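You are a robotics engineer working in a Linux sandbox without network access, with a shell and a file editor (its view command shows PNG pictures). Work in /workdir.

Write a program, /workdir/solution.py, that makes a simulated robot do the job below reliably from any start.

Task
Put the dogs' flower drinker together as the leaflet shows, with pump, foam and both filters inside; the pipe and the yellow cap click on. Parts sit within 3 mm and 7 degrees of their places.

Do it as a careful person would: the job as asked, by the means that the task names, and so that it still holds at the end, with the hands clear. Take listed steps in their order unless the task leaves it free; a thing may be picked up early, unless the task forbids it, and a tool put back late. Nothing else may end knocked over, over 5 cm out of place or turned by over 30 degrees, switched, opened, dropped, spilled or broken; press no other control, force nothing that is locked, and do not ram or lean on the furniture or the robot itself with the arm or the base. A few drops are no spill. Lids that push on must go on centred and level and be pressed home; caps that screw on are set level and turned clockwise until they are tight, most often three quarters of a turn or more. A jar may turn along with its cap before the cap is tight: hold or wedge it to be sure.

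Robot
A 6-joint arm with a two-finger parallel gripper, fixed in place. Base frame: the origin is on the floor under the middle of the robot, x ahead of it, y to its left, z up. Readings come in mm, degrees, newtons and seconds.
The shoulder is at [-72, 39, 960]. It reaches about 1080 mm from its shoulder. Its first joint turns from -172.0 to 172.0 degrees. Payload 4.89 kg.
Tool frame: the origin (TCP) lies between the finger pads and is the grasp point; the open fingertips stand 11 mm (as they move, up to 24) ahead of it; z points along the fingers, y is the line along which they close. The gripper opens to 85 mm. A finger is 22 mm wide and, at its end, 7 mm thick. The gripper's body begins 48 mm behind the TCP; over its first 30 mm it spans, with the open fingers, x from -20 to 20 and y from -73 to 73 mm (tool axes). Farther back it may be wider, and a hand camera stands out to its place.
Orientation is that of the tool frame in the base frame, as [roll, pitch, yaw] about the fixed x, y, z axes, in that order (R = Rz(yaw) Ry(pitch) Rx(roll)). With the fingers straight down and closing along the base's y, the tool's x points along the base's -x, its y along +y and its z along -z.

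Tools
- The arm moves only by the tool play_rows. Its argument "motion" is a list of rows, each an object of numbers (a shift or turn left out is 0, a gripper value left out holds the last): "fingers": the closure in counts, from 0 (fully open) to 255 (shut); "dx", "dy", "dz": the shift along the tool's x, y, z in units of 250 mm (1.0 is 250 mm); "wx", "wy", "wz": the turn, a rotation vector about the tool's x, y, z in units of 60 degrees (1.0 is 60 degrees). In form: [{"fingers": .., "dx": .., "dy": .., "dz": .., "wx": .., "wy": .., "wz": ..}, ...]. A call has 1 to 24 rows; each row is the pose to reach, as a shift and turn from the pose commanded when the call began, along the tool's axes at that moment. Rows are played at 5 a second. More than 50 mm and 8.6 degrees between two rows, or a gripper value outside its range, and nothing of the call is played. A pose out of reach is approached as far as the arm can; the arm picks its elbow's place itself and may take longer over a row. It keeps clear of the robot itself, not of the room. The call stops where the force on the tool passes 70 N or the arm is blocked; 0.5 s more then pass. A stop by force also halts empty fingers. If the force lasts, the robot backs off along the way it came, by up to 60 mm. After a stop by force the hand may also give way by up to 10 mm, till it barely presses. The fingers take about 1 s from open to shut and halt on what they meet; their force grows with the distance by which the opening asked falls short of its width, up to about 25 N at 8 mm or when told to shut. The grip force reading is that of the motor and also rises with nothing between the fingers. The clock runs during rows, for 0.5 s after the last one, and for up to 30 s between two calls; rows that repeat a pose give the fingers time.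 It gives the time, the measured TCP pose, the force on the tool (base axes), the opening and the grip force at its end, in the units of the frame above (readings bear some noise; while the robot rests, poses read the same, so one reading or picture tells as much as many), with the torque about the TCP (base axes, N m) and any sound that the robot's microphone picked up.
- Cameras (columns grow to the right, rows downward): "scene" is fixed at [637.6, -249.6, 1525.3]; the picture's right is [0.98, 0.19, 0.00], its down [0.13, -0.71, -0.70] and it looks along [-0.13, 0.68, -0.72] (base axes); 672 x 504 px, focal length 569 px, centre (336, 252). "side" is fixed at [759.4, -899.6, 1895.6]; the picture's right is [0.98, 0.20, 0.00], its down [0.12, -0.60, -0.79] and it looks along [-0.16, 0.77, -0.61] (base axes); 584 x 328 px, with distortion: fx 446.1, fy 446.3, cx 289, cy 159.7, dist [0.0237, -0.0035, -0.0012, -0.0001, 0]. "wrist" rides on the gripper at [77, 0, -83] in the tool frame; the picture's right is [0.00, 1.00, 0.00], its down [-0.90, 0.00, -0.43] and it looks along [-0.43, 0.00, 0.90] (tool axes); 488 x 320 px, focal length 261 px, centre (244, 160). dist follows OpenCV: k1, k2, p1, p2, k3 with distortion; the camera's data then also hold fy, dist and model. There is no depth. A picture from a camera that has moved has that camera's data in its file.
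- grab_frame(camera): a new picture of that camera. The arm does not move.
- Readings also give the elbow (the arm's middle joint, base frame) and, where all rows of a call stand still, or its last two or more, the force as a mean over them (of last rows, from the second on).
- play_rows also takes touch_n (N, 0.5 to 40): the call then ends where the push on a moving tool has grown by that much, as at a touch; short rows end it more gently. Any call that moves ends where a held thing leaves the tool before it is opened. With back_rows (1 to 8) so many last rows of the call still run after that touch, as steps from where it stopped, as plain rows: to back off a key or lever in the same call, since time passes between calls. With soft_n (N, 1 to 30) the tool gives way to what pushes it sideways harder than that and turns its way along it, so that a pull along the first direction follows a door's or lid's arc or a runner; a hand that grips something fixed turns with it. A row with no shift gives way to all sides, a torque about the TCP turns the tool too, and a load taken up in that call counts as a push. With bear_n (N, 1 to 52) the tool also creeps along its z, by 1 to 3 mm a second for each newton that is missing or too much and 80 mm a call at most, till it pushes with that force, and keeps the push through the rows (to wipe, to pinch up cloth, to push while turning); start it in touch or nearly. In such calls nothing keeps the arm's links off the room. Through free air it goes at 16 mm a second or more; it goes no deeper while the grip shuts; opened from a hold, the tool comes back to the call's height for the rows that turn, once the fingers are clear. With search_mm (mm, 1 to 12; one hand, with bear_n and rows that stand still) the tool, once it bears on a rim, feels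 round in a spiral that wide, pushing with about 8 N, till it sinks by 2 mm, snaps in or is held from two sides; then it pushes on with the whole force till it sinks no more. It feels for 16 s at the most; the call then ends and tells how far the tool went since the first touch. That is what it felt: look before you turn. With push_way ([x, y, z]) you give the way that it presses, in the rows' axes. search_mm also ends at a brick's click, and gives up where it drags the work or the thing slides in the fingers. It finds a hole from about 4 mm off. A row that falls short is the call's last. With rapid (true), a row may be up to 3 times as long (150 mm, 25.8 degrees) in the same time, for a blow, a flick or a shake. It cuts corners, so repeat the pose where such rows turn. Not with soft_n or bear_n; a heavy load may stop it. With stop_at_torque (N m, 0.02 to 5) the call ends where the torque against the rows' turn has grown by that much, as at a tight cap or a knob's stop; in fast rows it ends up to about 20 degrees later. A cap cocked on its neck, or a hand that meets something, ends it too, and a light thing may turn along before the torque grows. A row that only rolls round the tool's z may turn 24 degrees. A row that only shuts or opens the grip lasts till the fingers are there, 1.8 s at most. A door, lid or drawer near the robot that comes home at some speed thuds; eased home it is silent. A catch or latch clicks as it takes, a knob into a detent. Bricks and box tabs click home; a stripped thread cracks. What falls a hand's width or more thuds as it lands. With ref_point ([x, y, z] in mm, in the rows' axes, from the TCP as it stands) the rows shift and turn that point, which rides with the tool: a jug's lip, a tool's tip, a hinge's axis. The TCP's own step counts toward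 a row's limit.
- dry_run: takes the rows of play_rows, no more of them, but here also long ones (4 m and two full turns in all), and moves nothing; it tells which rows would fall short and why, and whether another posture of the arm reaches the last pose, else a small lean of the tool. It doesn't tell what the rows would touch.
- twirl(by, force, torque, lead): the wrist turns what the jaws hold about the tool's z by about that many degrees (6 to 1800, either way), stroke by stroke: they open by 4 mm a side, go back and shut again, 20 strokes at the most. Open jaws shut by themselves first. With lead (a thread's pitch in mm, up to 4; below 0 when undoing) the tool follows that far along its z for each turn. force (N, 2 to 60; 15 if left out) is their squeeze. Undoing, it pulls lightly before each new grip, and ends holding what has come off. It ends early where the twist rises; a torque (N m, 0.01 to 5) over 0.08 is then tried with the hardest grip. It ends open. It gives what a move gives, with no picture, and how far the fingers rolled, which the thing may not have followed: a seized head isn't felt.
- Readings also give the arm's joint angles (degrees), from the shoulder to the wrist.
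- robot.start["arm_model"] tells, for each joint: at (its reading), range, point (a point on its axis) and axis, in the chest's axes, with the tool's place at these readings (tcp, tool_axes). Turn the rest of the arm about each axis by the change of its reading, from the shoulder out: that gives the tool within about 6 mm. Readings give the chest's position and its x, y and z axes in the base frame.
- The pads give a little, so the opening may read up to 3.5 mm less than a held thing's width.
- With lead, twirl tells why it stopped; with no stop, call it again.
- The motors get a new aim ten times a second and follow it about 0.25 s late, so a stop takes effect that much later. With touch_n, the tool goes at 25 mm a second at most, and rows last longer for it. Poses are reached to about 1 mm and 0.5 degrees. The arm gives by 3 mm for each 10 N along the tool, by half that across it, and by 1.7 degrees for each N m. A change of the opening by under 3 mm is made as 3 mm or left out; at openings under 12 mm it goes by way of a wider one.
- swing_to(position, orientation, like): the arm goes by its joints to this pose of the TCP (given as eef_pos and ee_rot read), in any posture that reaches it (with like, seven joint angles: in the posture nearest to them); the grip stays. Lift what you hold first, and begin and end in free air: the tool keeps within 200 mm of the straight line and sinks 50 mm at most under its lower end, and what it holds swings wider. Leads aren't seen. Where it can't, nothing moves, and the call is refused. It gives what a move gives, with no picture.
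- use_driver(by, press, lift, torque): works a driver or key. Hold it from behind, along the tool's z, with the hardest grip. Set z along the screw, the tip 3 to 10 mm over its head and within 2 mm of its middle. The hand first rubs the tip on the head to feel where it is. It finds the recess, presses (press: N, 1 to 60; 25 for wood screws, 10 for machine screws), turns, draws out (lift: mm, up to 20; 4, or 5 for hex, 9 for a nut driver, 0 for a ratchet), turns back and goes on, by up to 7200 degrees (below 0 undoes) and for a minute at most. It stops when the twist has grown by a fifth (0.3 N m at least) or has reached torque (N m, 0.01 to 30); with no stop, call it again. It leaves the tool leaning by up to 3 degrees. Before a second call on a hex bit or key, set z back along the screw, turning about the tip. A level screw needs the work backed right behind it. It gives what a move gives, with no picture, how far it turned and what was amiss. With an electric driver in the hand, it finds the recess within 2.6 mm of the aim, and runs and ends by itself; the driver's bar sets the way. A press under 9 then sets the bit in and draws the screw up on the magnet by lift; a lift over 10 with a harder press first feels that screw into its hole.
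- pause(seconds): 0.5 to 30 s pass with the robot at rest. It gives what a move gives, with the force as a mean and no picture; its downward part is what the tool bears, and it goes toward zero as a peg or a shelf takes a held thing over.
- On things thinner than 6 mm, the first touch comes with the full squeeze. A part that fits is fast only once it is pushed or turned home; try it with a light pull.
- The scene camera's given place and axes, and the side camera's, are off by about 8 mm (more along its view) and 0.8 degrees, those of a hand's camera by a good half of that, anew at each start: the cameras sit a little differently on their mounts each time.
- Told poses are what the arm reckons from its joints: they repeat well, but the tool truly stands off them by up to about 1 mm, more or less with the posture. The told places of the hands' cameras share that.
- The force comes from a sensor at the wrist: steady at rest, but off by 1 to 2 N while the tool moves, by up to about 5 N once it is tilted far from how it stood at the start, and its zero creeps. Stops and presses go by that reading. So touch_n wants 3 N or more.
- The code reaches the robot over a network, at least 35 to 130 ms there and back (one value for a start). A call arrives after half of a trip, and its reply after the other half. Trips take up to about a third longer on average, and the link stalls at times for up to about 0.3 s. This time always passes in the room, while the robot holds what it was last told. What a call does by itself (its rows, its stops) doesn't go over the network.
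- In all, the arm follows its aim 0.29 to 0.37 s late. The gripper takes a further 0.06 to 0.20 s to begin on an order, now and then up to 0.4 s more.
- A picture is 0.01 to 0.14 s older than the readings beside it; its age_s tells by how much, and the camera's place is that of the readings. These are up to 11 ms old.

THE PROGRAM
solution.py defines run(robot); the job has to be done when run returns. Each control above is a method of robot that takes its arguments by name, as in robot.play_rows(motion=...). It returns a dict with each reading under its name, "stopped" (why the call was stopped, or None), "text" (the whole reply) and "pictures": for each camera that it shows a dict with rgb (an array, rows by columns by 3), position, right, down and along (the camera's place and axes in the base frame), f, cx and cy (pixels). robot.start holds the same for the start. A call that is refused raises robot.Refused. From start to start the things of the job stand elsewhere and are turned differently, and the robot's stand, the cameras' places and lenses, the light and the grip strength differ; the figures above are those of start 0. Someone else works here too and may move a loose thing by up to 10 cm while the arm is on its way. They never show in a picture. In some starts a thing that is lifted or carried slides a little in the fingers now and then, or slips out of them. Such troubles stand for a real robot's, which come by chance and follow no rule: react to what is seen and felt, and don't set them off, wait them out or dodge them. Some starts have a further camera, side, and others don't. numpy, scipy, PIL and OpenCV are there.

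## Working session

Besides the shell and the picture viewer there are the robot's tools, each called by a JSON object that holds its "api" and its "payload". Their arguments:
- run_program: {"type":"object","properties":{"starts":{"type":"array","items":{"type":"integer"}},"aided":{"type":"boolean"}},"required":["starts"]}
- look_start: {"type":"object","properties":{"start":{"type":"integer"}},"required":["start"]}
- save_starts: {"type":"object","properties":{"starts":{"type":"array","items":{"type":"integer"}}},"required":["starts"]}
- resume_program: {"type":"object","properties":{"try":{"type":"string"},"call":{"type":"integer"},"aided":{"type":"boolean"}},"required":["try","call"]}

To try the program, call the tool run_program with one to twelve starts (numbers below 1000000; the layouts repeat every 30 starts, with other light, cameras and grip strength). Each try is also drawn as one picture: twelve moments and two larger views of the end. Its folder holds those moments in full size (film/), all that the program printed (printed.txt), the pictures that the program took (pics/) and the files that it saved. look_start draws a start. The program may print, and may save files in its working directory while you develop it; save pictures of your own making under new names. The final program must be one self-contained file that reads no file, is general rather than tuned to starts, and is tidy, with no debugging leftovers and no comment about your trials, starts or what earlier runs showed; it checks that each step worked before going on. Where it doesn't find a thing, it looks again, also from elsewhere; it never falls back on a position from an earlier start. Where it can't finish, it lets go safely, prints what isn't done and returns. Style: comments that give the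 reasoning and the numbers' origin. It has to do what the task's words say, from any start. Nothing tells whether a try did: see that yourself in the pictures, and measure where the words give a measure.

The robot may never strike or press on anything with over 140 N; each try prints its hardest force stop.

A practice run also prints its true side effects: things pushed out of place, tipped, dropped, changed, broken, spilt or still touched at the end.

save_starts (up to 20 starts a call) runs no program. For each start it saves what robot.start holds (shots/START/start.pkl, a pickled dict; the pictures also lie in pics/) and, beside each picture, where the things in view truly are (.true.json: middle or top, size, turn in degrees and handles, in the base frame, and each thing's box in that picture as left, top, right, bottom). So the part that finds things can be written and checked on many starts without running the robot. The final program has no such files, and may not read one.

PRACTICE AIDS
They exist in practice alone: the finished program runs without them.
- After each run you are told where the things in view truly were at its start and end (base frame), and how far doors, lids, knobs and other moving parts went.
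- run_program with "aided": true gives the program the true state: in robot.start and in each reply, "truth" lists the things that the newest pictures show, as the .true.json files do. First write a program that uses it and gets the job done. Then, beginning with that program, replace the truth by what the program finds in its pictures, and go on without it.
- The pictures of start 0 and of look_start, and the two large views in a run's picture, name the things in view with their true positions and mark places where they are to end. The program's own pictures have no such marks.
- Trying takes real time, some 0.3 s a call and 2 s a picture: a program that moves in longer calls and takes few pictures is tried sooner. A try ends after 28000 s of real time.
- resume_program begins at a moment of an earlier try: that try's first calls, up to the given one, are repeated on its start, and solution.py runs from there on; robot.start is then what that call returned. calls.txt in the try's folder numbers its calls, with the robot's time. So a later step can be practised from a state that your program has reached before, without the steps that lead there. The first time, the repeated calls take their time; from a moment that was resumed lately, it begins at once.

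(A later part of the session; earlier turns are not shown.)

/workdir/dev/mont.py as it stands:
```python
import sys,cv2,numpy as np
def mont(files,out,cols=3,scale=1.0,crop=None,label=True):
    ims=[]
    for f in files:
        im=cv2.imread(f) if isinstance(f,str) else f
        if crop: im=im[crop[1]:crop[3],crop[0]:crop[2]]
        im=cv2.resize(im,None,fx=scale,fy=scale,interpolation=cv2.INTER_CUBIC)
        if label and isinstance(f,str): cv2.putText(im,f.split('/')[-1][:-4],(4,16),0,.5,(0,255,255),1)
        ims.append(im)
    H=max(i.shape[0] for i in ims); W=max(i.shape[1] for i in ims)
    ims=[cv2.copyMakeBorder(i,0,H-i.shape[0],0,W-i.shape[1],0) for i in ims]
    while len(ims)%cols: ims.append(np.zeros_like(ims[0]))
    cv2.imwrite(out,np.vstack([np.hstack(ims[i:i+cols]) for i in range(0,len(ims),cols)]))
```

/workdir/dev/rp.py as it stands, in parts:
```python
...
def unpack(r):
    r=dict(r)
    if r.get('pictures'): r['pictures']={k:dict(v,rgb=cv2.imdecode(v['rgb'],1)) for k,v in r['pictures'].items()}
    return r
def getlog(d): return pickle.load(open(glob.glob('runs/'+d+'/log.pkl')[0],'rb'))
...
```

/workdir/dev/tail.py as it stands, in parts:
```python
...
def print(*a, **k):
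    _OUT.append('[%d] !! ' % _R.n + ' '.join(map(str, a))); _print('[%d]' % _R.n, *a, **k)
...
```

{"api": "run_program", "payload": {"starts": [3,4,5,6,7,9,10,11,12,13,14,15], "aided": true}}

```text
start 3: the program ran to its end; ended at 392 s after 203 calls; force stops 0; side effects: none; picture: runs/014_start3/film.png
truly, at the start (base frame, mm): drinker basin middle [555.0, 416.0, 771.0], turned -138.0 degrees; drinker pump middle [248.0, 602.0, 764.0], turned -171.0 degrees; filter foam middle [312.0, 466.0, 759.0], turned -99.0 degrees; filter pan middle [385.0, 626.0, 760.0], turned -45.0 degrees; charcoal filter middle [712.0, 177.0, 751.0], turned -136.0 degrees; charcoal filter middle [628.0, 137.0, 751.0], turned 51.0 degrees; drinking deck middle [796.0, 240.0, 755.0], turned -53.0 degrees; daisy ring middle [745.0, 108.0, 751.0], turned -53.0 degrees; riser pipe middle [393.0, 455.0, 753.0], turned -129.0 degrees; spout cap middle [660.0, 241.0, 752.0], turned -16.0 degrees; drinker parts tray middle [736.0, 195.0, 746.0], turned -53.0 degrees
truly, at the end (base frame, mm): drinker basin middle [555.0, 416.0, 771.0], turned -138.0 degrees; drinker pump middle [560.0, 422.0, 768.0], turned -138.0 degrees; filter foam middle [597.0, 455.0, 763.0], turned -137.0 degrees; filter pan middle [555.0, 417.0, 810.0], turned -138.0 degrees; charcoal filter middle [518.0, 383.0, 806.0], turned -138.0 degrees; charcoal filter middle [592.0, 450.0, 806.0], turned 42.0 degrees; drinking deck middle [555.0, 417.0, 825.0], turned 42.0 degrees; daisy ring middle [555.0, 417.0, 843.0], turned -53.0 degrees; riser pipe middle [555.0, 416.0, 818.0], turned -164.0 degrees; spout cap middle [555.0, 417.0, 859.0], turned 10.0 degrees; drinker leaflet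 middle [674.0, 685.0, 873.0], turned -45.0 degrees; drinker parts tray middle [343.0, 583.0, 748.0], turned -45.0 degrees; drinker parts tray middle [736.0, 195.0, 746.0], turned -53.0 degrees
[69] At the pipe: the fingers met something at the pipe.
[203] DONE
[203] cpu 21 calls 203

start 4: the program ran to its end; ended at 412 s after 218 calls; force stops 0; side effects: none; picture: runs/014_start4/film.png
truly, at the start (base frame, mm): drinker basin middle [731.0, 441.0, 771.0], turned -25.0 degrees; drinker pump middle [400.0, 567.0, 764.0], turned -45.0 degrees; filter foam middle [470.0, 513.0, 759.0], turned 47.0 degrees; filter pan middle [562.0, 661.0, 760.0], turned -45.0 degrees; charcoal filter middle [818.0, 265.0, 751.0], turned -142.0 degrees; charcoal filter middle [877.0, 178.0, 751.0], turned 128.0 degrees; drinking deck middle [969.0, 290.0, 755.0], turned -37.0 degrees; daisy ring middle [957.0, 149.0, 751.0], turned -37.0 degrees; riser pipe middle [514.0, 583.0, 753.0], turned 134.0 degrees; spout cap middle [859.0, 117.0, 752.0], turned 73.0 degrees
truly, at the end (base frame, mm): drinker basin middle [731.0, 441.0, 771.0], turned -25.0 degrees; drinker pump middle [724.0, 444.0, 768.0], turned -26.0 degrees; filter foam middle [679.0, 465.0, 763.0], turned -25.0 degrees; filter pan middle [732.0, 440.0, 810.0], turned -25.0 degrees; charcoal filter middle [778.0, 419.0, 806.0], turned 155.0 degrees; charcoal filter middle [687.0, 462.0, 806.0], turned 155.0 degrees; drinking deck middle [732.0, 440.0, 825.0], turned -25.0 degrees; daisy ring middle [732.0, 440.0, 843.0], turned 21.0 degrees; riser pipe middle [732.0, 440.0, 818.0], turned -164.0 degrees; spout cap middle [732.0, 440.0, 859.0], turned 76.0 degrees; drinker leaflet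 middle [921.0, 674.0, 873.0], turned -38.0 degrees; drinker parts tray middle [520.0, 619.0, 748.0], turned -45.0 degrees; drinker parts tray middle [924.0, 229.0, 746.0], turned -37.0 degrees
[25] At the foam: a move was stopped in row 4: the held thing left the tool; the commanded pose is now the measured one.
[177] At the daisy: the fingers missed the daisy.
[218] DONE
[218] cpu 24 calls 218

start 5: the program ran to its end; ended at 381 s after 215 calls; force stops 0; side effects: none; picture: runs/014_start5/film.png
truly, at the start (base frame, mm): drinker basin middle [552.0, 394.0, 771.0], turned 96.0 degrees; drinker pump middle [285.0, 604.0, 764.0], turned 38.0 degrees; filter foam middle [320.0, 558.0, 759.0], turned 117.0 degrees; filter pan middle [380.0, 689.0, 760.0], turned 150.0 degrees; charcoal filter middle [630.0, 230.0, 751.0], turned -73.0 degrees; charcoal filter middle [690.0, 181.0, 751.0], turned -175.0 degrees; drinking deck middle [797.0, 255.0, 755.0], turned -45.0 degrees; daisy ring middle [754.0, 121.0, 751.0], turned -114.0 degrees; riser pipe middle [376.0, 505.0, 753.0], turned 177.0 degrees; spout cap middle [677.0, 83.0, 752.0], turned 96.0 degrees; drinker parts tray middle [351.0, 612.0, 748.0], turned -48.0 degrees
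truly, at the end (base frame, mm): drinker basin middle [552.0, 394.0, 771.0], turned 96.0 degrees; drinker pump middle [553.0, 386.0, 768.0], turned 97.0 degrees; filter foam middle [558.0, 337.0, 763.0], turned 96.0 degrees; filter pan middle [552.0, 395.0, 810.0], turned 96.0 degrees; charcoal filter middle [557.0, 346.0, 806.0], turned -84.0 degrees; charcoal filter middle [548.0, 444.0, 806.0], turned -84.0 degrees; drinking deck middle [552.0, 395.0, 825.0], turned -85.0 degrees; daisy ring middle [552.0, 395.0, 843.0], turned -77.0 degrees; riser pipe middle [552.0, 395.0, 818.0], turned -124.0 degrees; spout cap middle [677.0, 83.0, 752.0], turned 96.0 degrees; drinker leaflet middle [783.0, 595.0, 873.0], turned -41.0 degrees; drinker parts tray middle [745.0, 201.0, 746.0], turned -45.0 degrees; drinker parts tray middle [351.0, 612.0, 748.0], turned -48.0 degrees
[163] The daisy does not sit right.
[169] At the daisy: the daisy lies where no grasp works.
[183] At the daisy: the daisy lies where no grasp works.
[193] At the daisy: the daisy lies where no grasp works.
[199] At the daisy: the daisy lies where no grasp works.
[203] At the daisy: no view of that place is in reach.
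[207] At the daisy: no view of that place is in reach.
[211] At the daisy: no view of that place is in reach.
[215] Traceback (most recent call last):
  File "solution.py", line 1328, in run
    try: _run(_R)
         ~~~~^^^^
  File "solution.py", line 1281, in run
    fitter.install(part)
    ~~~~~~~~~~~~~~^^^^^^
  File "solution.py", line 1261, in install
    raise Failed(f"the {part.shape.name} could not be fitted")
<run_path>.Failed: the daisy could not be fitted

[215] cpu 30 calls 215

start 6: the program ran to its end; ended at 61 s after 34 calls; force stops 0; side effects: none; picture: runs/014_start6/film.png
truly, at the start (base frame, mm): drinker basin middle [613.0, 483.0, 771.0], turned -37.0 degrees; drinker pump middle [285.0, 622.0, 764.0], turned 67.0 degrees; filter foam middle [358.0, 540.0, 759.0], turned 50.0 degrees; filter pan middle [457.0, 680.0, 760.0], turned 122.0 degrees; charcoal filter middle [641.0, 270.0, 751.0], turned -80.0 degrees; charcoal filter middle [705.0, 219.0, 751.0], turned -53.0 degrees; drinking deck middle [858.0, 307.0, 755.0], turned -53.0 degrees; daisy ring middle [744.0, 143.0, 751.0], turned -115.0 degrees; riser pipe middle [416.0, 569.0, 753.0], turned 126.0 degrees; spout cap middle [743.0, 304.0, 752.0], turned -123.0 degrees
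truly, at the end (base frame, mm): drinker basin middle [613.0, 483.0, 771.0], turned -37.0 degrees; drinker pump middle [285.0, 622.0, 764.0], turned 67.0 degrees; filter foam middle [354.0, 543.0, 759.0], turned 50.0 degrees; filter pan middle [457.0, 680.0, 760.0], turned 121.0 degrees; charcoal filter middle [641.0, 270.0, 751.0], turned -80.0 degrees; charcoal filter middle [705.0, 219.0, 751.0], turned -53.0 degrees; drinking deck middle [858.0, 307.0, 755.0], turned -53.0 degrees; daisy ring middle [744.0, 143.0, 751.0], turned -115.0 degrees; riser pipe middle [413.0, 567.0, 752.0], turned -151.0 degrees; spout cap middle [743.0, 304.0, 752.0], turned -123.0 degrees; drinker leaflet middle [847.0, 648.0, 873.0], turned -43.0 degrees; drinker parts tray middle [414.0, 654.0, 748.0], turned -45.0 degrees
[3] While looking at the basin: the basin is not where it was.
[5] While looking at the basin: the basin is not where it was.
[7] While looking at the basin: the basin is not where it was.
[21] At the foam: the drinker has been moved.
[34] tall
    self.put()
    ~~~~~~~~^^
  File "solution.py", line 1188, in put
    raise Failed("the drinker has been moved")
<run_path>.Failed: the drinker has been moved

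During handling of the above exception, another exception occurred:

Traceback (most recent call last):
  File "solution.py", line 1328, in run
    try: _run(_R)
         ~~~~^^^^
  File "solution.py", line 1281, in run
    fitter.install(part)
    ~~~~~~~~~~~~~~^^^^^^
  File "solution.py", line 1260, in install
    self.bench.refind_drinker()
    ~~~~~~~~~~~~~~~~~~~~~~~~~^^
  File "solution.py", line 923, in refind_drinker
    raise Failed("the drinker was not found again")
<run_path>.Failed: the drinker was not found again

[34] cpu 10 calls 34

start 7: the program ran to its end; ended at 422 s after 196 calls; force stops 0; side effects: none; picture: runs/014_start7/film.png
truly, at the start (base frame, mm): drinker basin middle [572.0, 410.0, 771.0], turned 17.0 degrees; drinker pump middle [245.0, 572.0, 764.0], turned -128.0 degrees; filter foam middle [313.0, 432.0, 759.0], turned -27.0 degrees; filter pan middle [385.0, 626.0, 760.0], turned -45.0 degrees; charcoal filter middle [649.0, 227.0, 751.0], turned 41.0 degrees; charcoal filter middle [642.0, 147.0, 751.0], turned -45.0 degrees; drinking deck middle [782.0, 254.0, 755.0], turned -45.0 degrees; daisy ring middle [750.0, 116.0, 751.0], turned -45.0 degrees; riser pipe middle [392.0, 492.0, 753.0], turned -10.0 degrees; spout cap middle [667.0, 91.0, 752.0], turned -136.0 degrees; drinker parts tray middle [729.0, 201.0, 746.0], turned -45.0 degrees
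truly, at the end (base frame, mm): drinker basin middle [485.0, 385.0, 771.0], turned 16.0 degrees; drinker pump middle [478.0, 382.0, 768.0], turned 16.0 degrees; filter foam middle [430.0, 368.0, 763.0], turned 16.0 degrees; filter pan middle [385.0, 626.0, 760.0], turned -45.0 degrees; charcoal filter middle [649.0, 227.0, 751.0], turned 41.0 degrees; charcoal filter middle [642.0, 147.0, 751.0], turned -45.0 degrees; drinking deck middle [782.0, 254.0, 755.0], turned -45.0 degrees; daisy ring middle [750.0, 116.0, 751.0], turned -45.0 degrees; riser pipe middle [349.0, 502.0, 752.0], turned -130.0 degrees; spout cap middle [667.0, 91.0, 752.0], turned -136.0 degrees; drinker parts tray middle [343.0, 583.0, 748.0], turned -45.0 degrees; drinker parts tray middle [729.0, 201.0, 746.0], turned -45.0 degrees; drinker leaflet middle [703.0, 658.0, 873.0], turned -52.0 degrees
[5] While looking at the basin: the basin is not where it was.
[81] At the pipe: the drinker has been moved.
[99] At the pipe: the drinker has been moved.
[117] At the pipe: the drinker has been moved.
[135] At the pipe: the drinker has been moved.
[153] At the pipe: the drinker has been moved.
[171] At the pipe: the drinker has been moved.
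[189] At the pipe: the drinker has been moved.
[196] Traceback (most recent call last):
  File "solution.py", line 1328, in run
    try: _run(_R)
         ~~~~^^^^
  File "solution.py", line 1281, in run
    fitter.install(part)
    ~~~~~~~~~~~~~~^^^^^^
  File "solution.py", line 1261, in install
    raise Failed(f"the {part.shape.name} could not be fitted")
<run_path>.Failed: the pipe could not be fitted

[196] cpu 26 calls 196

start 9: the program ran to its end; ended at 334 s after 189 calls; force stops 0; side effects: none; picture: runs/014_start9/film.png
truly, at the start (base frame, mm): drinker basin middle [567.0, 423.0, 771.0], turned -171.0 degrees; drinker pump middle [259.0, 584.0, 764.0], turned -25.0 degrees; filter foam middle [330.0, 494.0, 759.0], turned 137.0 degrees; filter pan middle [368.0, 629.0, 760.0], turned -39.0 degrees; charcoal filter middle [618.0, 193.0, 751.0], turned -50.0 degrees; charcoal filter middle [711.0, 189.0, 751.0], turned -158.0 degrees; drinking deck middle [813.0, 232.0, 755.0], turned -50.0 degrees; daisy ring middle [652.0, 128.0, 751.0], turned 142.0 degrees; riser pipe middle [371.0, 441.0, 753.0], turned 54.0 degrees; spout cap middle [747.0, 86.0, 752.0], turned -66.0 degrees; drinker parts tray middle [330.0, 582.0, 748.0], turned -39.0 degrees
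truly, at the end (base frame, mm): drinker basin middle [568.0, 422.0, 771.0], turned -170.0 degrees; drinker pump middle [576.0, 423.0, 768.0], turned -170.0 degrees; filter foam middle [625.0, 431.0, 763.0], turned -170.0 degrees; filter pan middle [568.0, 421.0, 810.0], turned 10.0 degrees; charcoal filter middle [617.0, 429.0, 806.0], turned 10.0 degrees; charcoal filter middle [519.0, 413.0, 806.0], turned -171.0 degrees; drinking deck middle [568.0, 421.0, 825.0], turned 9.0 degrees; daisy ring middle [568.0, 421.0, 843.0], turned 143.0 degrees; riser pipe middle [568.0, 421.0, 818.0], turned -160.0 degrees; spout cap middle [568.0, 421.0, 859.0], turned -36.0 degrees; drinker leaflet middle [736.0, 600.0, 873.0], turned -45.0 degrees; drinker parts tray middle [330.0, 582.0, 748.0], turned -39.0 degrees; drinker parts tray middle [755.0, 184.0, 746.0], turned -50.0 degrees
[24] At the foam: the fingers missed the foam.
[189] DONE
[189] cpu 23 calls 189

start 10: the program ran to its end; ended at 320 s after 178 calls; force stops 0; side effects: none; picture: runs/014_start10/film.png
truly, at the start (base frame, mm): drinker basin middle [561.0, 425.0, 771.0], turned 29.0 degrees; drinker pump middle [332.0, 526.0, 764.0], turned -32.0 degrees; filter foam middle [315.0, 608.0, 759.0], turned -128.0 degrees; filter pan middle [405.0, 665.0, 760.0], turned -37.0 degrees; charcoal filter middle [680.0, 225.0, 751.0], turned -179.0 degrees; charcoal filter middle [759.0, 190.0, 751.0], turned -70.0 degrees; drinking deck middle [838.0, 268.0, 755.0], turned -49.0 degrees; daisy ring middle [798.0, 132.0, 751.0], turned -49.0 degrees; riser pipe middle [367.0, 578.0, 753.0], turned 154.0 degrees; spout cap middle [754.0, 352.0, 752.0], turned 87.0 degrees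; drinker parts tray middle [369.0, 617.0, 748.0], turned -37.0 degrees; teal t-shirt middle [168.0, 870.0, 786.0], its own corners (two of the hem, then the upper outer ends) [[207.0, 770.0, 742.0], [198.0, 806.0, 741.0], [264.0, 830.0, 770.0], [254.0, 820.0, 744.0]], the middle of its top edge [142.0, 927.0, 819.0], 13% lying open
truly, at the end (base frame, mm): drinker basin middle [561.0, 425.0, 771.0], turned 29.0 degrees; drinker pump middle [554.0, 422.0, 768.0], turned 29.0 degrees; filter foam middle [510.0, 398.0, 763.0], turned -151.0 degrees; filter pan middle [561.0, 426.0, 810.0], turned -151.0 degrees; charcoal filter middle [605.0, 450.0, 806.0], turned -151.0 degrees; charcoal filter middle [517.0, 403.0, 806.0], turned 29.0 degrees; drinking deck middle [561.0, 427.0, 825.0], turned 29.0 degrees; daisy ring middle [561.0, 426.0, 843.0], turned -18.0 degrees; riser pipe middle [561.0, 426.0, 818.0], turned -161.0 degrees; spout cap middle [561.0, 426.0, 859.0], turned 162.0 degrees; drinker leaflet middle [799.0, 632.0, 873.0], turned -51.0 degrees; drinker parts tray middle [369.0, 617.0, 748.0], turned -37.0 degrees; drinker parts tray middle [782.0, 219.0, 746.0], turned -49.0 degrees
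[3] While looking at the basin: the basin is not where it was.
[178] DONE
[178] cpu 25 calls 178

start 11: the program ran to its end; ended at 338 s after 189 calls; force stops 0; side effects: none; picture: runs/014_start11/film.png
truly, at the start (base frame, mm): drinker basin middle [648.0, 383.0, 771.0], turned -121.0 degrees; drinker pump middle [351.0, 532.0, 764.0], turned -177.0 degrees; filter foam middle [409.0, 485.0, 759.0], turned 167.0 degrees; filter pan middle [466.0, 597.0, 760.0], turned -36.0 degrees; charcoal filter middle [730.0, 212.0, 751.0], turned 83.0 degrees; charcoal filter middle [745.0, 121.0, 751.0], turned -52.0 degrees; drinking deck middle [896.0, 211.0, 755.0], turned -52.0 degrees; daisy ring middle [849.0, 78.0, 751.0], turned -52.0 degrees; riser pipe middle [510.0, 457.0, 753.0], turned 63.0 degrees; spout cap middle [801.0, 142.0, 752.0], turned 76.0 degrees; drinker parts tray middle [431.0, 549.0, 748.0], turned -36.0 degrees
truly, at the end (base frame, mm): drinker basin middle [648.0, 383.0, 771.0], turned -121.0 degrees; drinker pump middle [652.0, 391.0, 768.0], turned -120.0 degrees; filter foam middle [678.0, 433.0, 763.0], turned 59.0 degrees; filter pan middle [648.0, 384.0, 810.0], turned -121.0 degrees; charcoal filter middle [623.0, 341.0, 806.0], turned 60.0 degrees; charcoal filter middle [674.0, 426.0, 806.0], turned 59.0 degrees; drinking deck middle [649.0, 384.0, 825.0], turned 58.0 degrees; daisy ring middle [648.0, 384.0, 843.0], turned -32.0 degrees; riser pipe middle [648.0, 384.0, 818.0], turned -174.0 degrees; spout cap middle [648.0, 384.0, 859.0], turned 90.0 degrees; drinker leaflet middle [787.0, 663.0, 873.0], turned -40.0 degrees; drinker parts tray middle [431.0, 549.0, 748.0], turned -36.0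 degrees; drinker parts tray middle [838.0, 165.0, 746.0], turned -52.0 degrees
[24] At the foam: the fingers missed the foam.
[189] DONE
[189] cpu 17 calls 189

start 12: the program ran to its end; ended at 344 s after 186 calls; force stops 0; side effects: none; picture: runs/014_start12/film.png
truly, at the start (base frame, mm): drinker basin middle [694.0, 468.0, 771.0], turned 136.0 degrees; drinker pump middle [323.0, 612.0, 764.0], turned -50.0 degrees; filter foam middle [349.0, 543.0, 759.0], turned -139.0 degrees; filter pan middle [513.0, 608.0, 760.0], turned -149.0 degrees; charcoal filter middle [762.0, 274.0, 751.0], turned -94.0 degrees; charcoal filter middle [805.0, 192.0, 751.0], turned 136.0 degrees; drinking deck middle [918.0, 272.0, 755.0], turned -50.0 degrees; daisy ring middle [875.0, 137.0, 751.0], turned -50.0 degrees; riser pipe middle [424.0, 456.0, 753.0], turned -164.0 degrees; spout cap middle [751.0, 147.0, 752.0], turned 98.0 degrees; drinker parts tray middle [442.0, 611.0, 748.0], turned -50.0 degrees
truly, at the end (base frame, mm): drinker basin middle [694.0, 468.0, 771.0], turned 136.0 degrees; drinker pump middle [700.0, 463.0, 768.0], turned 136.0 degrees; filter foam middle [736.0, 428.0, 763.0], turned 136.0 degrees; filter pan middle [695.0, 468.0, 810.0], turned 136.0 degrees; charcoal filter middle [659.0, 503.0, 806.0], turned 137.0 degrees; charcoal filter middle [731.0, 434.0, 806.0], turned 136.0 degrees; drinking deck middle [694.0, 469.0, 825.0], turned -44.0 degrees; daisy ring middle [694.0, 469.0, 843.0], turned -45.0 degrees; riser pipe middle [694.0, 469.0, 818.0], turned -125.0 degrees; spout cap middle [694.0, 469.0, 859.0], turned 101.0 degrees; drinker leaflet middle [861.0, 646.0, 873.0], turned -43.0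 degrees; drinker parts tray middle [442.0, 611.0, 748.0], turned -50.0 degrees; drinker parts tray middle [861.0, 224.0, 746.0], turned -50.0 degrees
[41] At the pump: the fingers missed the pump.
[186] DONE
[186] cpu 27 calls 186

start 13: the program ran to its end; ended at 275 s after 154 calls; force stops 0; side effects: none; picture: runs/014_start13/film.png
truly, at the start (base frame, mm): drinker basin middle [713.0, 461.0, 771.0], turned 36.0 degrees; drinker pump middle [355.0, 634.0, 764.0], turned -9.0 degrees; filter foam middle [441.0, 512.0, 759.0], turned -23.0 degrees; filter pan middle [498.0, 720.0, 760.0], turned 21.0 degrees; charcoal filter middle [857.0, 118.0, 751.0], turned -56.0 degrees; charcoal filter middle [786.0, 221.0, 751.0], turned -81.0 degrees; drinking deck middle [924.0, 318.0, 755.0], turned -43.0 degrees; daisy ring middle [896.0, 179.0, 751.0], turned -43.0 degrees; riser pipe middle [616.0, 623.0, 753.0], turned -155.0 degrees; spout cap middle [824.0, 278.0, 752.0], turned 10.0 degrees; drinker parts tray middle [479.0, 663.0, 748.0], turned -52.0 degrees
truly, at the end (base frame, mm): drinker basin middle [712.0, 460.0, 771.0], turned 36.0 degrees; drinker pump middle [706.0, 455.0, 768.0], turned 36.0 degrees; filter foam middle [666.0, 425.0, 763.0], turned 36.0 degrees; filter pan middle [712.0, 460.0, 810.0], turned 36.0 degrees; charcoal filter middle [792.0, 267.0, 751.0], turned -169.0 degrees; charcoal filter middle [786.0, 218.0, 751.0], turned -81.0 degrees; drinking deck middle [924.0, 318.0, 755.0], turned -43.0 degrees; daisy ring middle [896.0, 179.0, 751.0], turned -43.0 degrees; riser pipe middle [712.0, 459.0, 818.0], turned -109.0 degrees; spout cap middle [825.0, 278.0, 752.0], turned 10.0 degrees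; drinker leaflet middle [895.0, 698.0, 873.0], turned -50.0 degrees; drinker parts tray middle [873.0, 264.0, 746.0], turned -43.0 degrees; drinker parts tray middle [479.0, 663.0, 748.0], turned -52.0 degrees
[100] At the filter: a move was stopped in row 13: the held thing left the tool; the commanded pose is now the measured one.
[110] At the filter: the filter has moved.
[120] At the filter: the filter lies where no grasp works.
[126] At the filter: the filter lies where no grasp works.
[132] At the filter: the filter lies where no grasp works.
[138] At the filter: the filter lies where no grasp works.
[144] At the filter: the filter lies where no grasp works.
[150] At the filter: the filter lies where no grasp works.
[154] Traceback (most recent call last):
  File "solution.py", line 1328, in run
    try: _run(_R)
         ~~~~^^^^
  File "solution.py", line 1281, in run
    fitter.install(part)
    ~~~~~~~~~~~~~~^^^^^^
  File "solution.py", line 1261, in install
    raise Failed(f"the {part.shape.name} could not be fitted")
<run_path>.Failed: the filter could not be fitted

[154] cpu 30 calls 154

start 14: the program ran to its end; ended at 81 s after 36 calls; force stops 0; side effects: none; picture: runs/014_start14/film.png
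truly, at the start (base frame, mm): drinker basin middle [590.0, 353.0, 771.0], turned 44.0 degrees; drinker pump middle [355.0, 462.0, 764.0], turned 138.0 degrees; filter foam middle [287.0, 536.0, 759.0], turned 134.0 degrees; filter pan middle [423.0, 653.0, 760.0], turned -48.0 degrees; charcoal filter middle [651.0, 203.0, 751.0], turned -27.0 degrees; charcoal filter middle [697.0, 142.0, 751.0], turned -40.0 degrees; drinking deck middle [826.0, 262.0, 755.0], turned -40.0 degrees; daisy ring middle [808.0, 122.0, 751.0], turned -40.0 degrees; riser pipe middle [388.0, 517.0, 753.0], turned -17.0 degrees; spout cap middle [772.0, 74.0, 752.0], turned 178.0 degrees; drinker parts tray middle [379.0, 613.0, 748.0], turned -48.0 degrees
truly, at the end (base frame, mm): drinker basin middle [590.0, 353.0, 771.0], turned 44.0 degrees; drinker pump middle [355.0, 462.0, 764.0], turned 138.0 degrees; filter foam middle [289.0, 537.0, 759.0], turned 134.0 degrees; filter pan middle [423.0, 653.0, 760.0], turned -48.0 degrees; charcoal filter middle [651.0, 203.0, 751.0], turned -27.0 degrees; charcoal filter middle [697.0, 142.0, 751.0], turned -40.0 degrees; drinking deck middle [826.0, 262.0, 755.0], turned -40.0 degrees; daisy ring middle [808.0, 122.0, 751.0], turned -40.0 degrees; riser pipe middle [387.0, 513.0, 752.0], turned -100.0 degrees; spout cap middle [772.0, 74.0, 752.0], turned 178.0 degrees; drinker leaflet middle [848.0, 585.0, 873.0], turned -56.0 degrees; drinker parts tray middle [778.0, 204.0, 746.0], turned -40.0 degrees; drinker parts tray middle [379.0, 613.0, 748.0], turned -48.0 degrees
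[3] While looking at the basin: the basin is not where it was.
[5] While looking at the basin: the basin is not where it was.
[7] While looking at the basin: the basin is not where it was.
[22] At the foam: the drinker has been moved.
[36] tall
    self.put()
    ~~~~~~~~^^
  File "solution.py", line 1188, in put
    raise Failed("the drinker has been moved")
<run_path>.Failed: the drinker has been moved

During handling of the above exception, another exception occurred:

Traceback (most recent call last):
  File "solution.py", line 1328, in run
    try: _run(_R)
         ~~~~^^^^
  File "solution.py", line 1281, in run
    fitter.install(part)
    ~~~~~~~~~~~~~~^^^^^^
  File "solution.py", line 1260, in install
    self.bench.refind_drinker()
    ~~~~~~~~~~~~~~~~~~~~~~~~~^^
  File "solution.py", line 923, in refind_drinker
    raise Failed("the drinker was not found again")
<run_path>.Failed: the drinker was not found again

[36] cpu 14 calls 36

start 15: the program ran to its end; ended at 48 s after 26 calls; force stops 0; side effects: none; picture: runs/014_start15/film.png
truly, at the start (base frame, mm): drinker basin middle [620.0, 525.0, 771.0], turned -75.0 degrees; drinker pump middle [252.0, 688.0, 764.0], turned -45.0 degrees; filter foam middle [293.0, 641.0, 759.0], turned -24.0 degrees; filter pan middle [421.0, 682.0, 760.0], turned 142.0 degrees; charcoal filter middle [665.0, 324.0, 751.0], turned -69.0 degrees; charcoal filter middle [736.0, 295.0, 751.0], turned -20.0 degrees; drinking deck middle [842.0, 364.0, 755.0], turned -46.0 degrees; daisy ring middle [807.0, 227.0, 751.0], turned -46.0 degrees; riser pipe middle [336.0, 600.0, 753.0], turned 10.0 degrees; spout cap middle [732.0, 196.0, 752.0], turned 123.0 degrees; drinker parts tray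 middle [370.0, 696.0, 748.0], turned -45.0 degrees
truly, at the end (base frame, mm): drinker basin middle [620.0, 525.0, 771.0], turned -75.0 degrees; drinker pump middle [252.0, 688.0, 764.0], turned -45.0 degrees; filter foam middle [293.0, 641.0, 759.0], turned -24.0 degrees; filter pan middle [421.0, 682.0, 760.0], turned 142.0 degrees; charcoal filter middle [665.0, 324.0, 751.0], turned -69.0 degrees; charcoal filter middle [736.0, 295.0, 751.0], turned -20.0 degrees; drinking deck middle [842.0, 364.0, 755.0], turned -46.0 degrees; daisy ring middle [807.0, 227.0, 751.0], turned -46.0 degrees; riser pipe middle [336.0, 600.0, 753.0], turned 10.0 degrees; spout cap middle [732.0, 196.0, 752.0], turned 123.0 degrees; drinker leaflet middle [790.0, 728.0, 873.0], turned -43.0 degrees; drinker parts tray middle [370.0, 696.0, 748.0], turned -45.0 degrees; drinker parts tray middle [788.0, 313.0, 746.0], turned -46.0 degrees
[3] While looking at the basin: the basin is not where it was.
[5] While looking at the basin: the basin is not where it was.
[7] While looking at the basin: the basin is not where it was.
[15] At the foam: the foam has moved.
[26] ~~~~~~~~~~~~^^^^^^^^^^^^^^^^^^^^^^^^^^^
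  File "solution.py", line 999, in settle
    raise Failed(f"the {shape.name} has moved")
<run_path>.Failed: the foam has moved

During handling of the above exception, another exception occurred:

Traceback (most recent call last):
  File "solution.py", line 1328, in run
    try: _run(_R)
         ~~~~^^^^
  File "solution.py", line 1281, in run
    fitter.install(part)
    ~~~~~~~~~~~~~~^^^^^^
  File "solution.py", line 1260, in install
    self.bench.refind_drinker()
    ~~~~~~~~~~~~~~~~~~~~~~~~~^^
  File "solution.py", line 923, in refind_drinker
    raise Failed("the drinker was not found again")
<run_path>.Failed: the drinker was not found again

[26] cpu 14 calls 26
```

```bash
cd /workdir && export OMP_NUM_THREADS=1; for s in 6 14 15 10 7; do echo == $s; head -5 runs/014_start$s/debug.txt | cut -c1-170; done; python3 - <<'E'
import sys; sys.path[:0]=['dev']
from rp import *
ims=[]
for s in (6,14,15,10):
    L=getlog('014_start%d'%s)
    ims.append(unpack(L[3][2])['pictures']['wrist']['rgb'][...,::-1].copy())
mont(ims,'v/a.png',2)
E
```

```text
== 6
[1] leaflet  m0.92 s0.92 c0.99 v1.00
[3] calibrate basin
[3] !! While looking at the basin: the basin is not where it was.
[5] calibrate basin
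[5] !! While looking at the basin: the basin is not where it was.
== 14
[1] leaflet  m0.88 s0.88 c1.00 v0.82
[3] calibrate basin m0.56 s0.73 c0.54 v1.00 at [597.9 358.3 762.2] err [ 7.9  5.3 -8.8] tilt 0/1
[3] !! While looking at the basin: the basin is not where it was.
[5] calibrate basin m0.55 s0.72 c0.53 v1.00 at [597.8 358.3 762.1] err [ 7.8  5.3 -8.9] tilt 0/1
[5] !! While looking at the basin: the basin is not where it was.
== 15
[1] leaflet  m0.97 s0.97 c1.00 v1.00
[3] calibrate basin m0.50 s0.51 c0.68 v1.00 at [624.1 528.  752.1] err [  4.1   3.  -18.9] tilt 0/3
[3] !! While looking at the basin: the basin is not where it was.
[5] calibrate basin m0.57 s0.69 c0.58 v1.00 at [620.9 521.3 767.2] err [ 0.9 -3.7 -3.8] tilt 0/1
[5] !! While looking at the basin: the basin is not where it was.
== 10
[1] leaflet  m1.00 s1.00 c0.99 v1.00
[3] calibrate basin m0.56 s0.62 c0.63 v1.00 at [566.5 428.2 768.8] err [ 5.5  3.2 -2.2] tilt 0/3
[3] !! While looking at the basin: the basin is not where it was.
[5] calibrate basin m0.65 s0.76 c0.60 v1.00 at [564.2 426.9 772.5] err [3.2 1.9 1.5] tilt 0/2
[7] calibrate basin m0.99 s0.99 c0.75 v0.91 at [559.3 429.2 776.4] err [-1.7  4.2  5.4] tilt 0/1
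== 7
[1] leaflet  m0.88 s0.88 c1.00 v1.00
[3] calibrate basin m0.83 s0.87 c0.66 v1.00 at [573.  412.1 765.3] err [ 1.   2.1 -5.7] tilt 0/0
[5] calibrate basin m0.29 s0.34 c0.59 v0.88 at [552.8 406.3 766.2] err [66.8 21.3 -4.8] tilt 0/1
[5] !! While looking at the basin: the basin is not where it was.
[7] calibrate basin m0.93 s0.93 c0.77 v0.94 at [485.5 387.  764.4] err [-0.5  2.  -6.6] tilt 0/0
```

View /workdir/v/a.png

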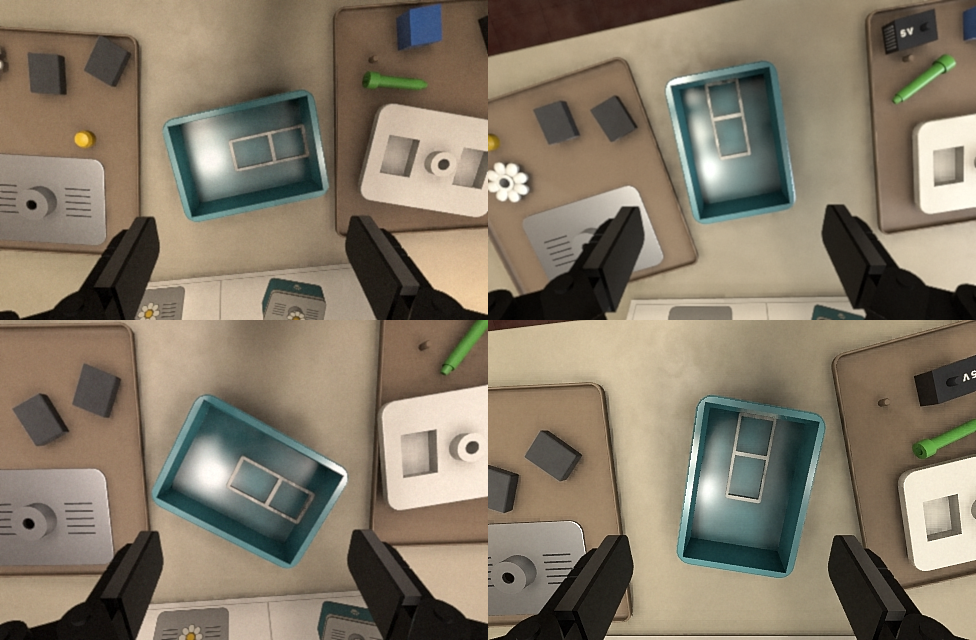

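```bash
cd /workdir && export OMP_NUM_THREADS=1; echo == 7; grep -n "follow\|held\|tray\|calibrated" runs/014_start7/debug.txt | head -16 | cut -c1-190; echo == 5;  grep "daisy" runs/014_start5/debug.txt | head -12 | cut -c1-190; echo == 13; grep -A30 "seated pan" runs/014_start13/debug.txt | head -22 | cut -c1-190; for s in 3 4 9 11 12; do echo == $s; grep -B3 "!! At" runs/014_start$s/debug.txt | cut -c1-190; done; grep -h "grip foam" runs/01[24]*/debug.txt | cut -c1-40 | tr '\n' ';'
```

```text
== 7
11:[17] calibrated basin m0.93 s0.93 c0.73 v1.00 at [486.  386.  770.6] err [-0.   1.  -0.4] tilt 0/0 [np.float64(0.88), np.float64(0.98), np.float64(0.9), np.float64(0.93), np.float64(0.96)
21:[21] tray  m0.87 s0.87 c1.00 v0.86
22:[21] tray  m0.73 s0.73 c0.96 v0.86
26:[31] held slid foam m0.94 s0.94 c0.78 v0.73 at [430.5 371.2 839.8] err [-0.5  1.2  2.8] tilt 1/4 [ 0.1  0.7 -3.3  0.4 -3.7  0.1]
27:[31] held firm foam m0.69 s0.69 c0.79 v0.70 at [431.1 371.4 837. ] err [ 0.1  1.4 -0. ] tilt 1/0 [-0.8  0.7 -0.5  0.1 -0.   0. ]
28:[31] follow basin m0.51 s0.74 c0.91 v0.34 at [486.2 385.6 770.6] err [ 0.2  0.6 -0.4] tilt 0/0 [ 0.2 -0.5  0.  -0.  -0.   0.1]
31:[40] follow basin m0.79 s0.79 c0.70 v0.68 at [484.8 385.7 770.6] err [-0.2  0.7 -0.4] tilt 0/0 [-1.4  0.5  0.   0.  -0.  -0. ]
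36:[50] held slid pump m0.58 s0.76 c0.53 v0.74 at [477.3 384.6 837. ] err [ 0.3  1.6 -4. ] tilt 0/0 [ 0.9 -1.  -0.9  0.1 -0.1 -0. ]
37:[50] held firm pump m0.55 s0.73 c0.53 v0.74 at [476.9 384.4 836.5] err [-0.1  1.4 -4.5] tilt 0/0 [ 0.4 -1.  -0.4  0.  -0.1  0. ]
38:[50] follow basin m0.93 s0.94 c0.83 v0.49 at [485.  386.1 770.6] err [ 0.   1.1 -0.4] tilt 0/0 [ 0.3  0.2 -0.   0.   0.  -0.1]
40:[58] follow basin m0.78 s0.78 c0.78 v0.71 at [484.6 386.  770.6] err [-0.4  1.  -0.4] tilt 0/0 [-0.4  0.1 -0.   0.   0.   0. ]
48:[81] held slid pipe m0.77 s0.77 c0.77 v0.68 at [483.3 385.2 862.6] err [-1.7  0.2 -0.4] tilt 2/2 [ 0.6  1.1 -1.8  0.2 -1.5 -0.4]
49:[81] held firm pipe m0.69 s0.69 c0.78 v0.66 at [484.7 386.3 862.1] err [-0.3  1.3 -0.9] tilt 2/0 [-0.5  0.8 -0.1  0.  -0.  -0. ]
50:[81] follow basin m0.45 s0.48 c0.85 v0.48 at [484.3 385.3 770.6] err [-0.7  0.3 -0.4] tilt 0/0 [-0.5 -0.6 -0.  -0.  -0.   0.6]
52:[88] follow basin m0.74 s0.74 c0.72 v0.80 at [484.8 385.9 770.6] err [-0.2  0.9 -0.4] tilt 0/0 [ 0.1 -0.2  0.  -0.  -0.  -0. ]
56:[99] held slid pipe m0.69 s0.69 c0.74 v0.64 at [483.8 385.9 861.7] err [-0.2  0.9 -1.3] tilt 1/4 [ 1.5  0.4 -0.  -0.7 -3.8  0.7]
== 5
[17] survey daisy m0.99 s0.99 c1.00 v1.00 at [752.2 121.6 748.9] err [-1.8  0.6 -2.1] tilt 0/0
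[146] close daisy m1.00 s1.00 c0.96 v1.00 at [751.9 121.1 750.1] err [-2.1  0.1 -0.9] tilt 0/1
[148] settle daisy m0.94 s0.94 c0.79 v1.00 at [752.  121.  750.1] err [-2.   0.  -0.9] tilt 0/0 free 0.97 [-0.   0.   0.3  0.1  0.2 -0. ] True
[151] grip daisy 57.2 [-1.2  0.   0. ] [ 0.3  0.3 -0.1]
[154] held slid daisy m0.61 s0.61 c0.73 v0.94 at [551.3 394.9 885.4] err [-1.7 -0.1  0.4] tilt 0/1 [ 0.1  0.7 -1.5  1.  -0.4 -2.6]
[154] held firm daisy m0.63 s0.63 c0.76 v0.93 at [552.1 395.3 884.3] err [-0.9  0.3 -0.7] tilt 0/0 [-0.8  0.7 -0.4 -0.  -0.1 -0.1]
[156] down daisy the force on the tool changed by [ 0.5 -0.5 14.5  0.1 -0.  -0.1] 1.9 
[157] search daisy [ 1.7  2.3  0.1 -0.6  0.   0. ] 2.1 
[163] seated daisy m0.90 s0.90 c0.78 v1.00 at [550.  395.1 842.1] err [-2.   0.1 -0.9] tilt 0/0 [-0.1  0.6  0.   0.2 -0.2  7.7]
[163] !! The daisy does not sit right.
[165] close daisy m0.34 s0.34 c0.95 v0.55 at [489.8 506.6 750.1] err [-62.2 111.6 -92.9] tilt 0/0
[167] search daisy m0.61 s0.61 c1.00 v0.66 at [684.  643.  750.2] err [132.  248.  -92.8] tilt 0/0
== 13
[91] seated pan m0.98 s0.98 c0.88 v0.94 at [711.6 459.5 809.9] err [-0.4 -0.5 -0.1] tilt 0/0 [-0.9 -0.1  0.1  0.1 -0.2 -0.1]
[93] close filter m0.98 s0.98 c0.97 v1.00 at [855.7 116.8 752.1] err [-1.3 -1.2  1.1] tilt 0/2
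[95] settle filter m0.97 s0.97 c1.00 v1.00 at [855.6 116.9 750.2] err [-1.4 -1.1 -0.8] tilt 0/0 free 0.97 [-0.1  0.3  0.2  2.1  1.1 -0. ] True
[98] grip filter 50.0 [-55.3  -0.    0. ] [ 0.2 -0.6  0.3]
[100] >> stopped in row 13: the held thing left the tool; the commanded pose is now the measured one | None
[100] !! At the filter: a move was stopped in row 13: the held thing left the tool; the commanded pose is now the measured one.
[104] follow pan m0.99 s0.99 c0.90 v0.94 at [711.6 460.  809.7] err [-0.4  0.  -0.3] tilt 0/0 [-0.7  0.3  0.   0.  -0.  -0.1]
[106] search filter m0.83 s0.93 c0.80 v0.45 at [894.2 391.9 750.3] err [102.2 124.9  -0.7] tilt 180/0
[108] close filter m0.62 s0.63 c1.00 v0.50 at [989.1 298.1 750.2] err [197.1  31.1  -0.8] tilt 180/0
[110] settle filter m0.29 s0.29 c1.00 v0.92 at [988.8 297.1 750.2] err [196.8  30.1  -0.8] tilt 180/0 free 0.39 [-0.   0.  -0.2  0.4  0.3  0. ] True
[110] !! At the filter: the filter has moved.
[114] follow pan m0.99 s0.99 c0.89 v0.94 at [711.5 459.7 809.7] err [-0.5 -0.3 -0.3] tilt 0/0 [-0.3 -0.2 -0.   0.  -0.  -0.1]
[116] close filter m0.57 s0.57 c1.00 v0.80 at [950.6 252.6 749.9] err [158.6 -14.4  -1.1] tilt 180/0
[118] search filter m0.81 s0.83 c1.00 v0.48 at [790.  265.8 749.3] err [-2.  -1.2 -1.7] tilt 180/0
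[120] close filter m0.96 s0.96 c1.00 v0.95 at [790.7 266.3 751.6] err [-1.3 -0.7  0.6] tilt 180/1
[120] !! At the filter: the filter lies where no grasp works.
[124] follow pan m1.00 s1.00 c0.88 v0.94 at [711.8 459.5 809.7] err [-0.2 -0.5 -0.3] tilt 0/0 [ 0.2 -0.3  0.   0.  -0.   0. ]
[126] close filter m0.97 s0.97 c0.99 v0.96 at [790.6 266.2 752.4] err [-1.4 -0.8  1.4] tilt 180/2
[126] !! At the filter: the filter lies where no grasp works.
[130] follow pan m0.99 s0.99 c0.89 v0.94 at [711.6 459.7 809.7] err [-0.4 -0.3 -0.3] tilt 0/0 [-0.   0.2  0.  -0.  -0.   0. ]
[132] close filter m0.96 s0.96 c1.00 v0.96 at [790.5 266.5 752.6] err [-1.5 -0.5  1.6] tilt 180/2
[132] !! At the filter: the filter lies where no grasp works.
== 3
[58] grip pipe 19.7 [49.4  6.2 -0. ] [ 0.3  0.2 -0. ]
[65] close pipe m0.98 s0.98 c0.87 v1.00 at [355.4 510.4 754.5] err [0.4 1.4 2.5] tilt 93/92
[67] settle pipe m0.94 s0.94 c0.91 v1.00 at [355.6 510.2 752.4] err [0.6 1.2 0.4] tilt 93/93 free 0.94 [-1.1  0.  -0.1  0.  -0.8 -0. ] True
[69] !! At the pipe: the fingers met something at the pipe.
== 4
[21] settle foam m0.98 s0.98 c0.74 v1.00 at [469.8 512.  758.7] err [-0.2 -1.  -0.3] tilt 0/0 free 1.00 [ 0.2  0.   1.   0.  -0.6 -0. ] True
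[24] grip foam 27.2 [47.1  0.   0. ] [ 0.5 -0.1  0.2]
[25] >> stopped in row 4: the held thing left the tool; the commanded pose is now the measured one | None
[25] !! At the foam: a move was stopped in row 4: the held thing left the tool; the commanded pose is now the measured one.
--
[172] close daisy m1.00 s1.00 c0.77 v1.00 at [956.7 148.1 750.4] err [-0.3 -0.9 -0.6] tilt 0/0
[174] settle daisy m0.99 s0.99 c0.77 v1.00 at [956.7 147.9 750.7] err [-0.3 -1.1 -0.3] tilt 0/0 free 0.99 [-0.  -0.  -0.2 -0.   0.1 -0. ] True
[177] grip daisy 57.6 [30.6 10.   0. ] [-0.6 -0.2  0.7]
[177] !! At the daisy: the fingers missed the daisy.
== 9
[19] close foam m0.98 s0.98 c0.95 v1.00 at [331.  494.  760.9] err [ 1.  -0.   1.9] tilt 0/1
[21] settle foam m0.98 s0.98 c0.81 v1.00 at [330.9 494.5 758.9] err [ 0.9  0.5 -0.1] tilt 0/0 free 0.98 [-0.1 -0.   0.9 -0.   0.6 -0. ] True
[24] grip foam 26.0 [137.5   0.    0. ] [-0.3 -0.3  0.4]
[24] !! At the foam: the fingers missed the foam.
== 11
[19] close foam m1.00 s1.00 c0.96 v1.00 at [407.9 485.7 760.3] err [-1.1  0.7  1.3] tilt 0/1
[21] settle foam m0.99 s0.99 c0.76 v1.00 at [407.9 485.8 758.4] err [-1.1  0.8 -0.6] tilt 0/0 free 0.98 [ 0.1 -0.   0.4 -0.1 -0.3  0. ] True
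[24] grip foam 26.4 [-12.6   0.   -0. ] [ 0.4 -0.2 -0.7]
[24] !! At the foam: the fingers missed the foam.
== 12
[36] close pump m0.99 s0.99 c0.99 v1.00 at [322.3 610.8 760.1] err [-0.7 -1.2 -3.9] tilt 0/2
[38] settle pump m0.95 s0.95 c0.73 v1.00 at [322.3 611.3 758.4] err [-0.7 -0.7 -5.6] tilt 0/0 free 0.98 [-0.1 -0.1  1.1 -0.3  0.5 -0. ] True
[41] grip pump 26.3 [130.3   0.    0. ] [0.1 0.3 0.4]
[41] !! At the pump: the fingers missed the pump.
[24] grip foam 28.5 [79.1  0.   0. ] [ 0;[24] grip foam 29.1 [144.4   0.   -0. ] ;[24] grip foam 28.3 [81.  0. -0.] [-0.2 ;[26] grip foam 28.9 [ 52. -10.   0.] [1.;[24] grip foam 26.4 [-12.6   0.   -0. ] ;[35] grip foam 28.8 [167.6   0.   -0. ] ;[24] grip foam 28.8 [41.  0. -0.] [ 0.4 ;[24] grip foam 28.8 [-22.3   0.    0. ] ;[18] grip foam 28.3 [134.2  18.9   0.4] ;[24] grip foam 28.3 [81.3  0.  -0. ] [-0;[24] grip foam 27.2 [47.1  0.   0. ] [ 0;[38] grip foam 28.0 [ 46.5 -10.    0. ] ;[24] grip foam 28.0 [117.1   0.   -0. ] ;[18] grip foam 28.9 [50.4  1.6 -0.8] [0.;[28] grip foam 28.3 [-26.8   0.   -0. ] ;[24] grip foam 26.0 [137.5   0.    0. ] ;[35] grip foam 29.2 [-39.   0.   0.] [0.;
```

```bash
cd /workdir && export OMP_NUM_THREADS=1; for s in 4 9 11 12; do echo == $s; grep -A4 "!! At the [fp]" runs/014_start$s/debug.txt | grep "close\|search" | cut -c1-130; done; cat >> dev/rp.py <<'E'
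np.set_printoptions(suppress=True,precision=1,linewidth=200)
def show(d,rng):
    L=getlog(d)
    for i in rng:
        n,k,r=L[i]
        if n=='grab_frame': print(i,n); continue
        print(i,len(k.get('motion',[])),k['motion'][0].get('fingers') if 'motion' in k else n,{a:b for a,b in k.items() if a not in('motion','push_way')},np.array(r['eef_pos']),np.array(r['contact_force']),'w',r['gripper_width'],'g',r['grasp_force'],'t',r['time_s'],(r['stopped'] or '')[:60],r.get('heard') or '')
def wrist(d,i): return unpack(getlog(d)[i][2])['pictures']['wrist']['rgb'][...,::-1].copy()
E
python3 - <<'E'
import sys; sys.path[:0]=['dev']
from rp import *
for s,r in ((4,range(22,28)),(9,range(22,27)),(11,range(22,27)),(12,range(39,44)),(13,range(96,103)),(10,range(24,29))):
    print('==',s); show('014_start%d'%s,r)
E
```

```text
== 4
[33] close foam m0.99 s0.99 c0.99 v1.00 at [471.8 508.7 760.9] err [-0.2 -1.3  1.9] tilt 0/1
== 9
[30] close foam m0.99 s1.00 c0.70 v1.00 at [260.5 491.3 760.4] err [0.5 0.3 1.4] tilt 0/1
== 11
[30] close foam m1.00 s1.00 c0.78 v1.00 at [345.1 467.6 760.2] err [-0.9 -0.4  1.2] tilt 0/1
== 12
[47] close pump m0.99 s0.99 c0.78 v1.00 at [356.2 568.9 759.7] err [ 0.2 -1.1 -4.3] tilt 0/0
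== 4
22 4 118.71345029239765 {} [470.2 511.6 846.2] [0.1 0.  0.9] w 45.1 g 0.0 t 57.9  
23 14 None {'touch_n': 5} [469.8 511.7 779.2] [ 0.1 -0.6  0.8] w 45.1 g 0.1 t 61.3  
24 2 176.878612716763 {} [470.3 511.9 779.6] [ 0.8 -0.3  0.2] w 27.2 g 13.5 t 63.6  
25 4 None {} [469.2 511.8 819.2] [0.1 0.  0. ] w 25.9 g 0.0 t 64.9 stopped in row 4: the held thing left the tool; the commande 
26 2 None {} [470.4 512.  809.3] [ 0.2 -0.3  0.9] w 25.9 g 0.1 t 66.0  
27 7 None {'touch_n': 3} [470.1 512.1 797.1] [-0.1 -0.3  0. ] w 25.9 g 0.0 t 67.5 stopped in row 5: the force on the tool changed by as much a 
== 9
22 4 118.71345029239765 {} [331.3 494.5 846.7] [-0.5 -0.4  0.5] w 45.2 g 0.1 t 58.9  
23 14 None {'touch_n': 5} [330.6 494.3 780. ] [-0.5 -0.2  0. ] w 45.2 g 0.2 t 62.4  
24 2 176.878612716763 {} [330.6 494.2 780. ] [-0.3 -0.1  0.1] w 26.0 g 0.1 t 63.9  
25 2 153.757225433526 {} [330.6 494.2 780. ] [-0.5 -0.3  0.3] w 34.5 g 0.0 t 65.2  
26 4 None {} [330.6 494.3 819.7] [-0.5 -0.1 -0.4] w 34.5 g 0.1 t 66.8  
== 11
22 4 118.71345029239765 {} [407.6 485.9 846.7] [ 0.6  0.  -0.1] w 45.1 g 0.1 t 53.7  
23 14 None {'touch_n': 5} [408.3 485.6 778.4] [0.5 0.6 0.1] w 45.1 g 0.1 t 57.2  
24 2 176.878612716763 {} [408.3 485.6 778.3] [0.5 0.3 0.2] w 26.4 g 0.0 t 58.8  
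25 2 152.60115606936415 {} [408.3 485.6 778.3] [0.2 0.2 0. ] w 34.4 g 0.1 t 60.4  
26 4 None {} [408.4 485.6 818.7] [ 0.2  0.  -0.3] w 34.4 g 0.1 t 61.9  
== 12
39 4 118.71345029239765 {} [322.5 611.  846.1] [-0.2  0.3 -0.1] w 45.1 g 0.0 t 88.9  
40 14 None {'touch_n': 5} [322.6 611.4 778.3] [ 0.5  0.2 -0.1] w 45.1 g 0.0 t 92.4  
41 2 176.878612716763 {} [322.4 611.6 779.5] [0.2 0.1 0. ] w 26.3 g 0.0 t 93.9  
42 2 152.89017341040463 {} [322.4 611.6 779.5] [ 0.2  0.2 -0.3] w 34.4 g 0.0 t 95.4  
43 4 None {} [322.4 611.4 819.6] [ 0.1  0.6 -0.2] w 34.4 g 0.0 t 96.9  
== 13
96 4 76.3975155279503 {} [855.6 117.3 824.4] [-0.2  0.2  0.7] w 59.2 g 0.1 t 190.6  
97 11 None {'touch_n': 5} [855.7 116.3 773.2] [-0.6 -0.1  0.6] w 59.2 g 0.1 t 193.6  
98 2 136.25730994152048 {} [855.8 116.3 773.6] [ 0.  -0.1  1.3] w 50.0 g 29.7 t 195.1  
99 4 None {} [855.6 116.2 813.7] [-0.6 -0.4 -0.2] w 50.0 g 30.0 t 196.6  
100 14 None {} [684.  412.5 907.2] [-0.2  0.3 -0.2] w 39.2 g 0.2 t 199.7 stopped in row 13: the held thing left the tool; the command 
101 2 115.20467836257308 {} [684.3 412.6 907.2] [ 0.  -0.6  0. ] w 46.3 g 0.2 t 201.0  
102 4 None {} [683.7 412.8 947.5] [-0.2 -0.1  0.2] w 46.3 g 0.1 t 202.5  
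== 10
24 4 118.71345029239765 {} [316.7 609.5 847.9] [ 0.  -0.3  0.2] w 45.1 g 0.0 t 62.2  
25 14 None {'touch_n': 5} [318.5 610.7 781.4] [-0.6  0.3  0.4] w 45.1 g 0.0 t 65.7  
26 2 176.878612716763 {} [318.3 610.4 781.9] [-0.8  0.6  0.4] w 28.9 g 8.1 t 68.2  
27 4 None {} [318.  610.6 821. ] [-0.7  0.  -0.4] w 28.9 g 7.5 t 69.7  
28 10 None {} [515.4 398.1 859.6] [-0.3  0.3 -0.2] w 28.9 g 8.2 t 72.5  
```

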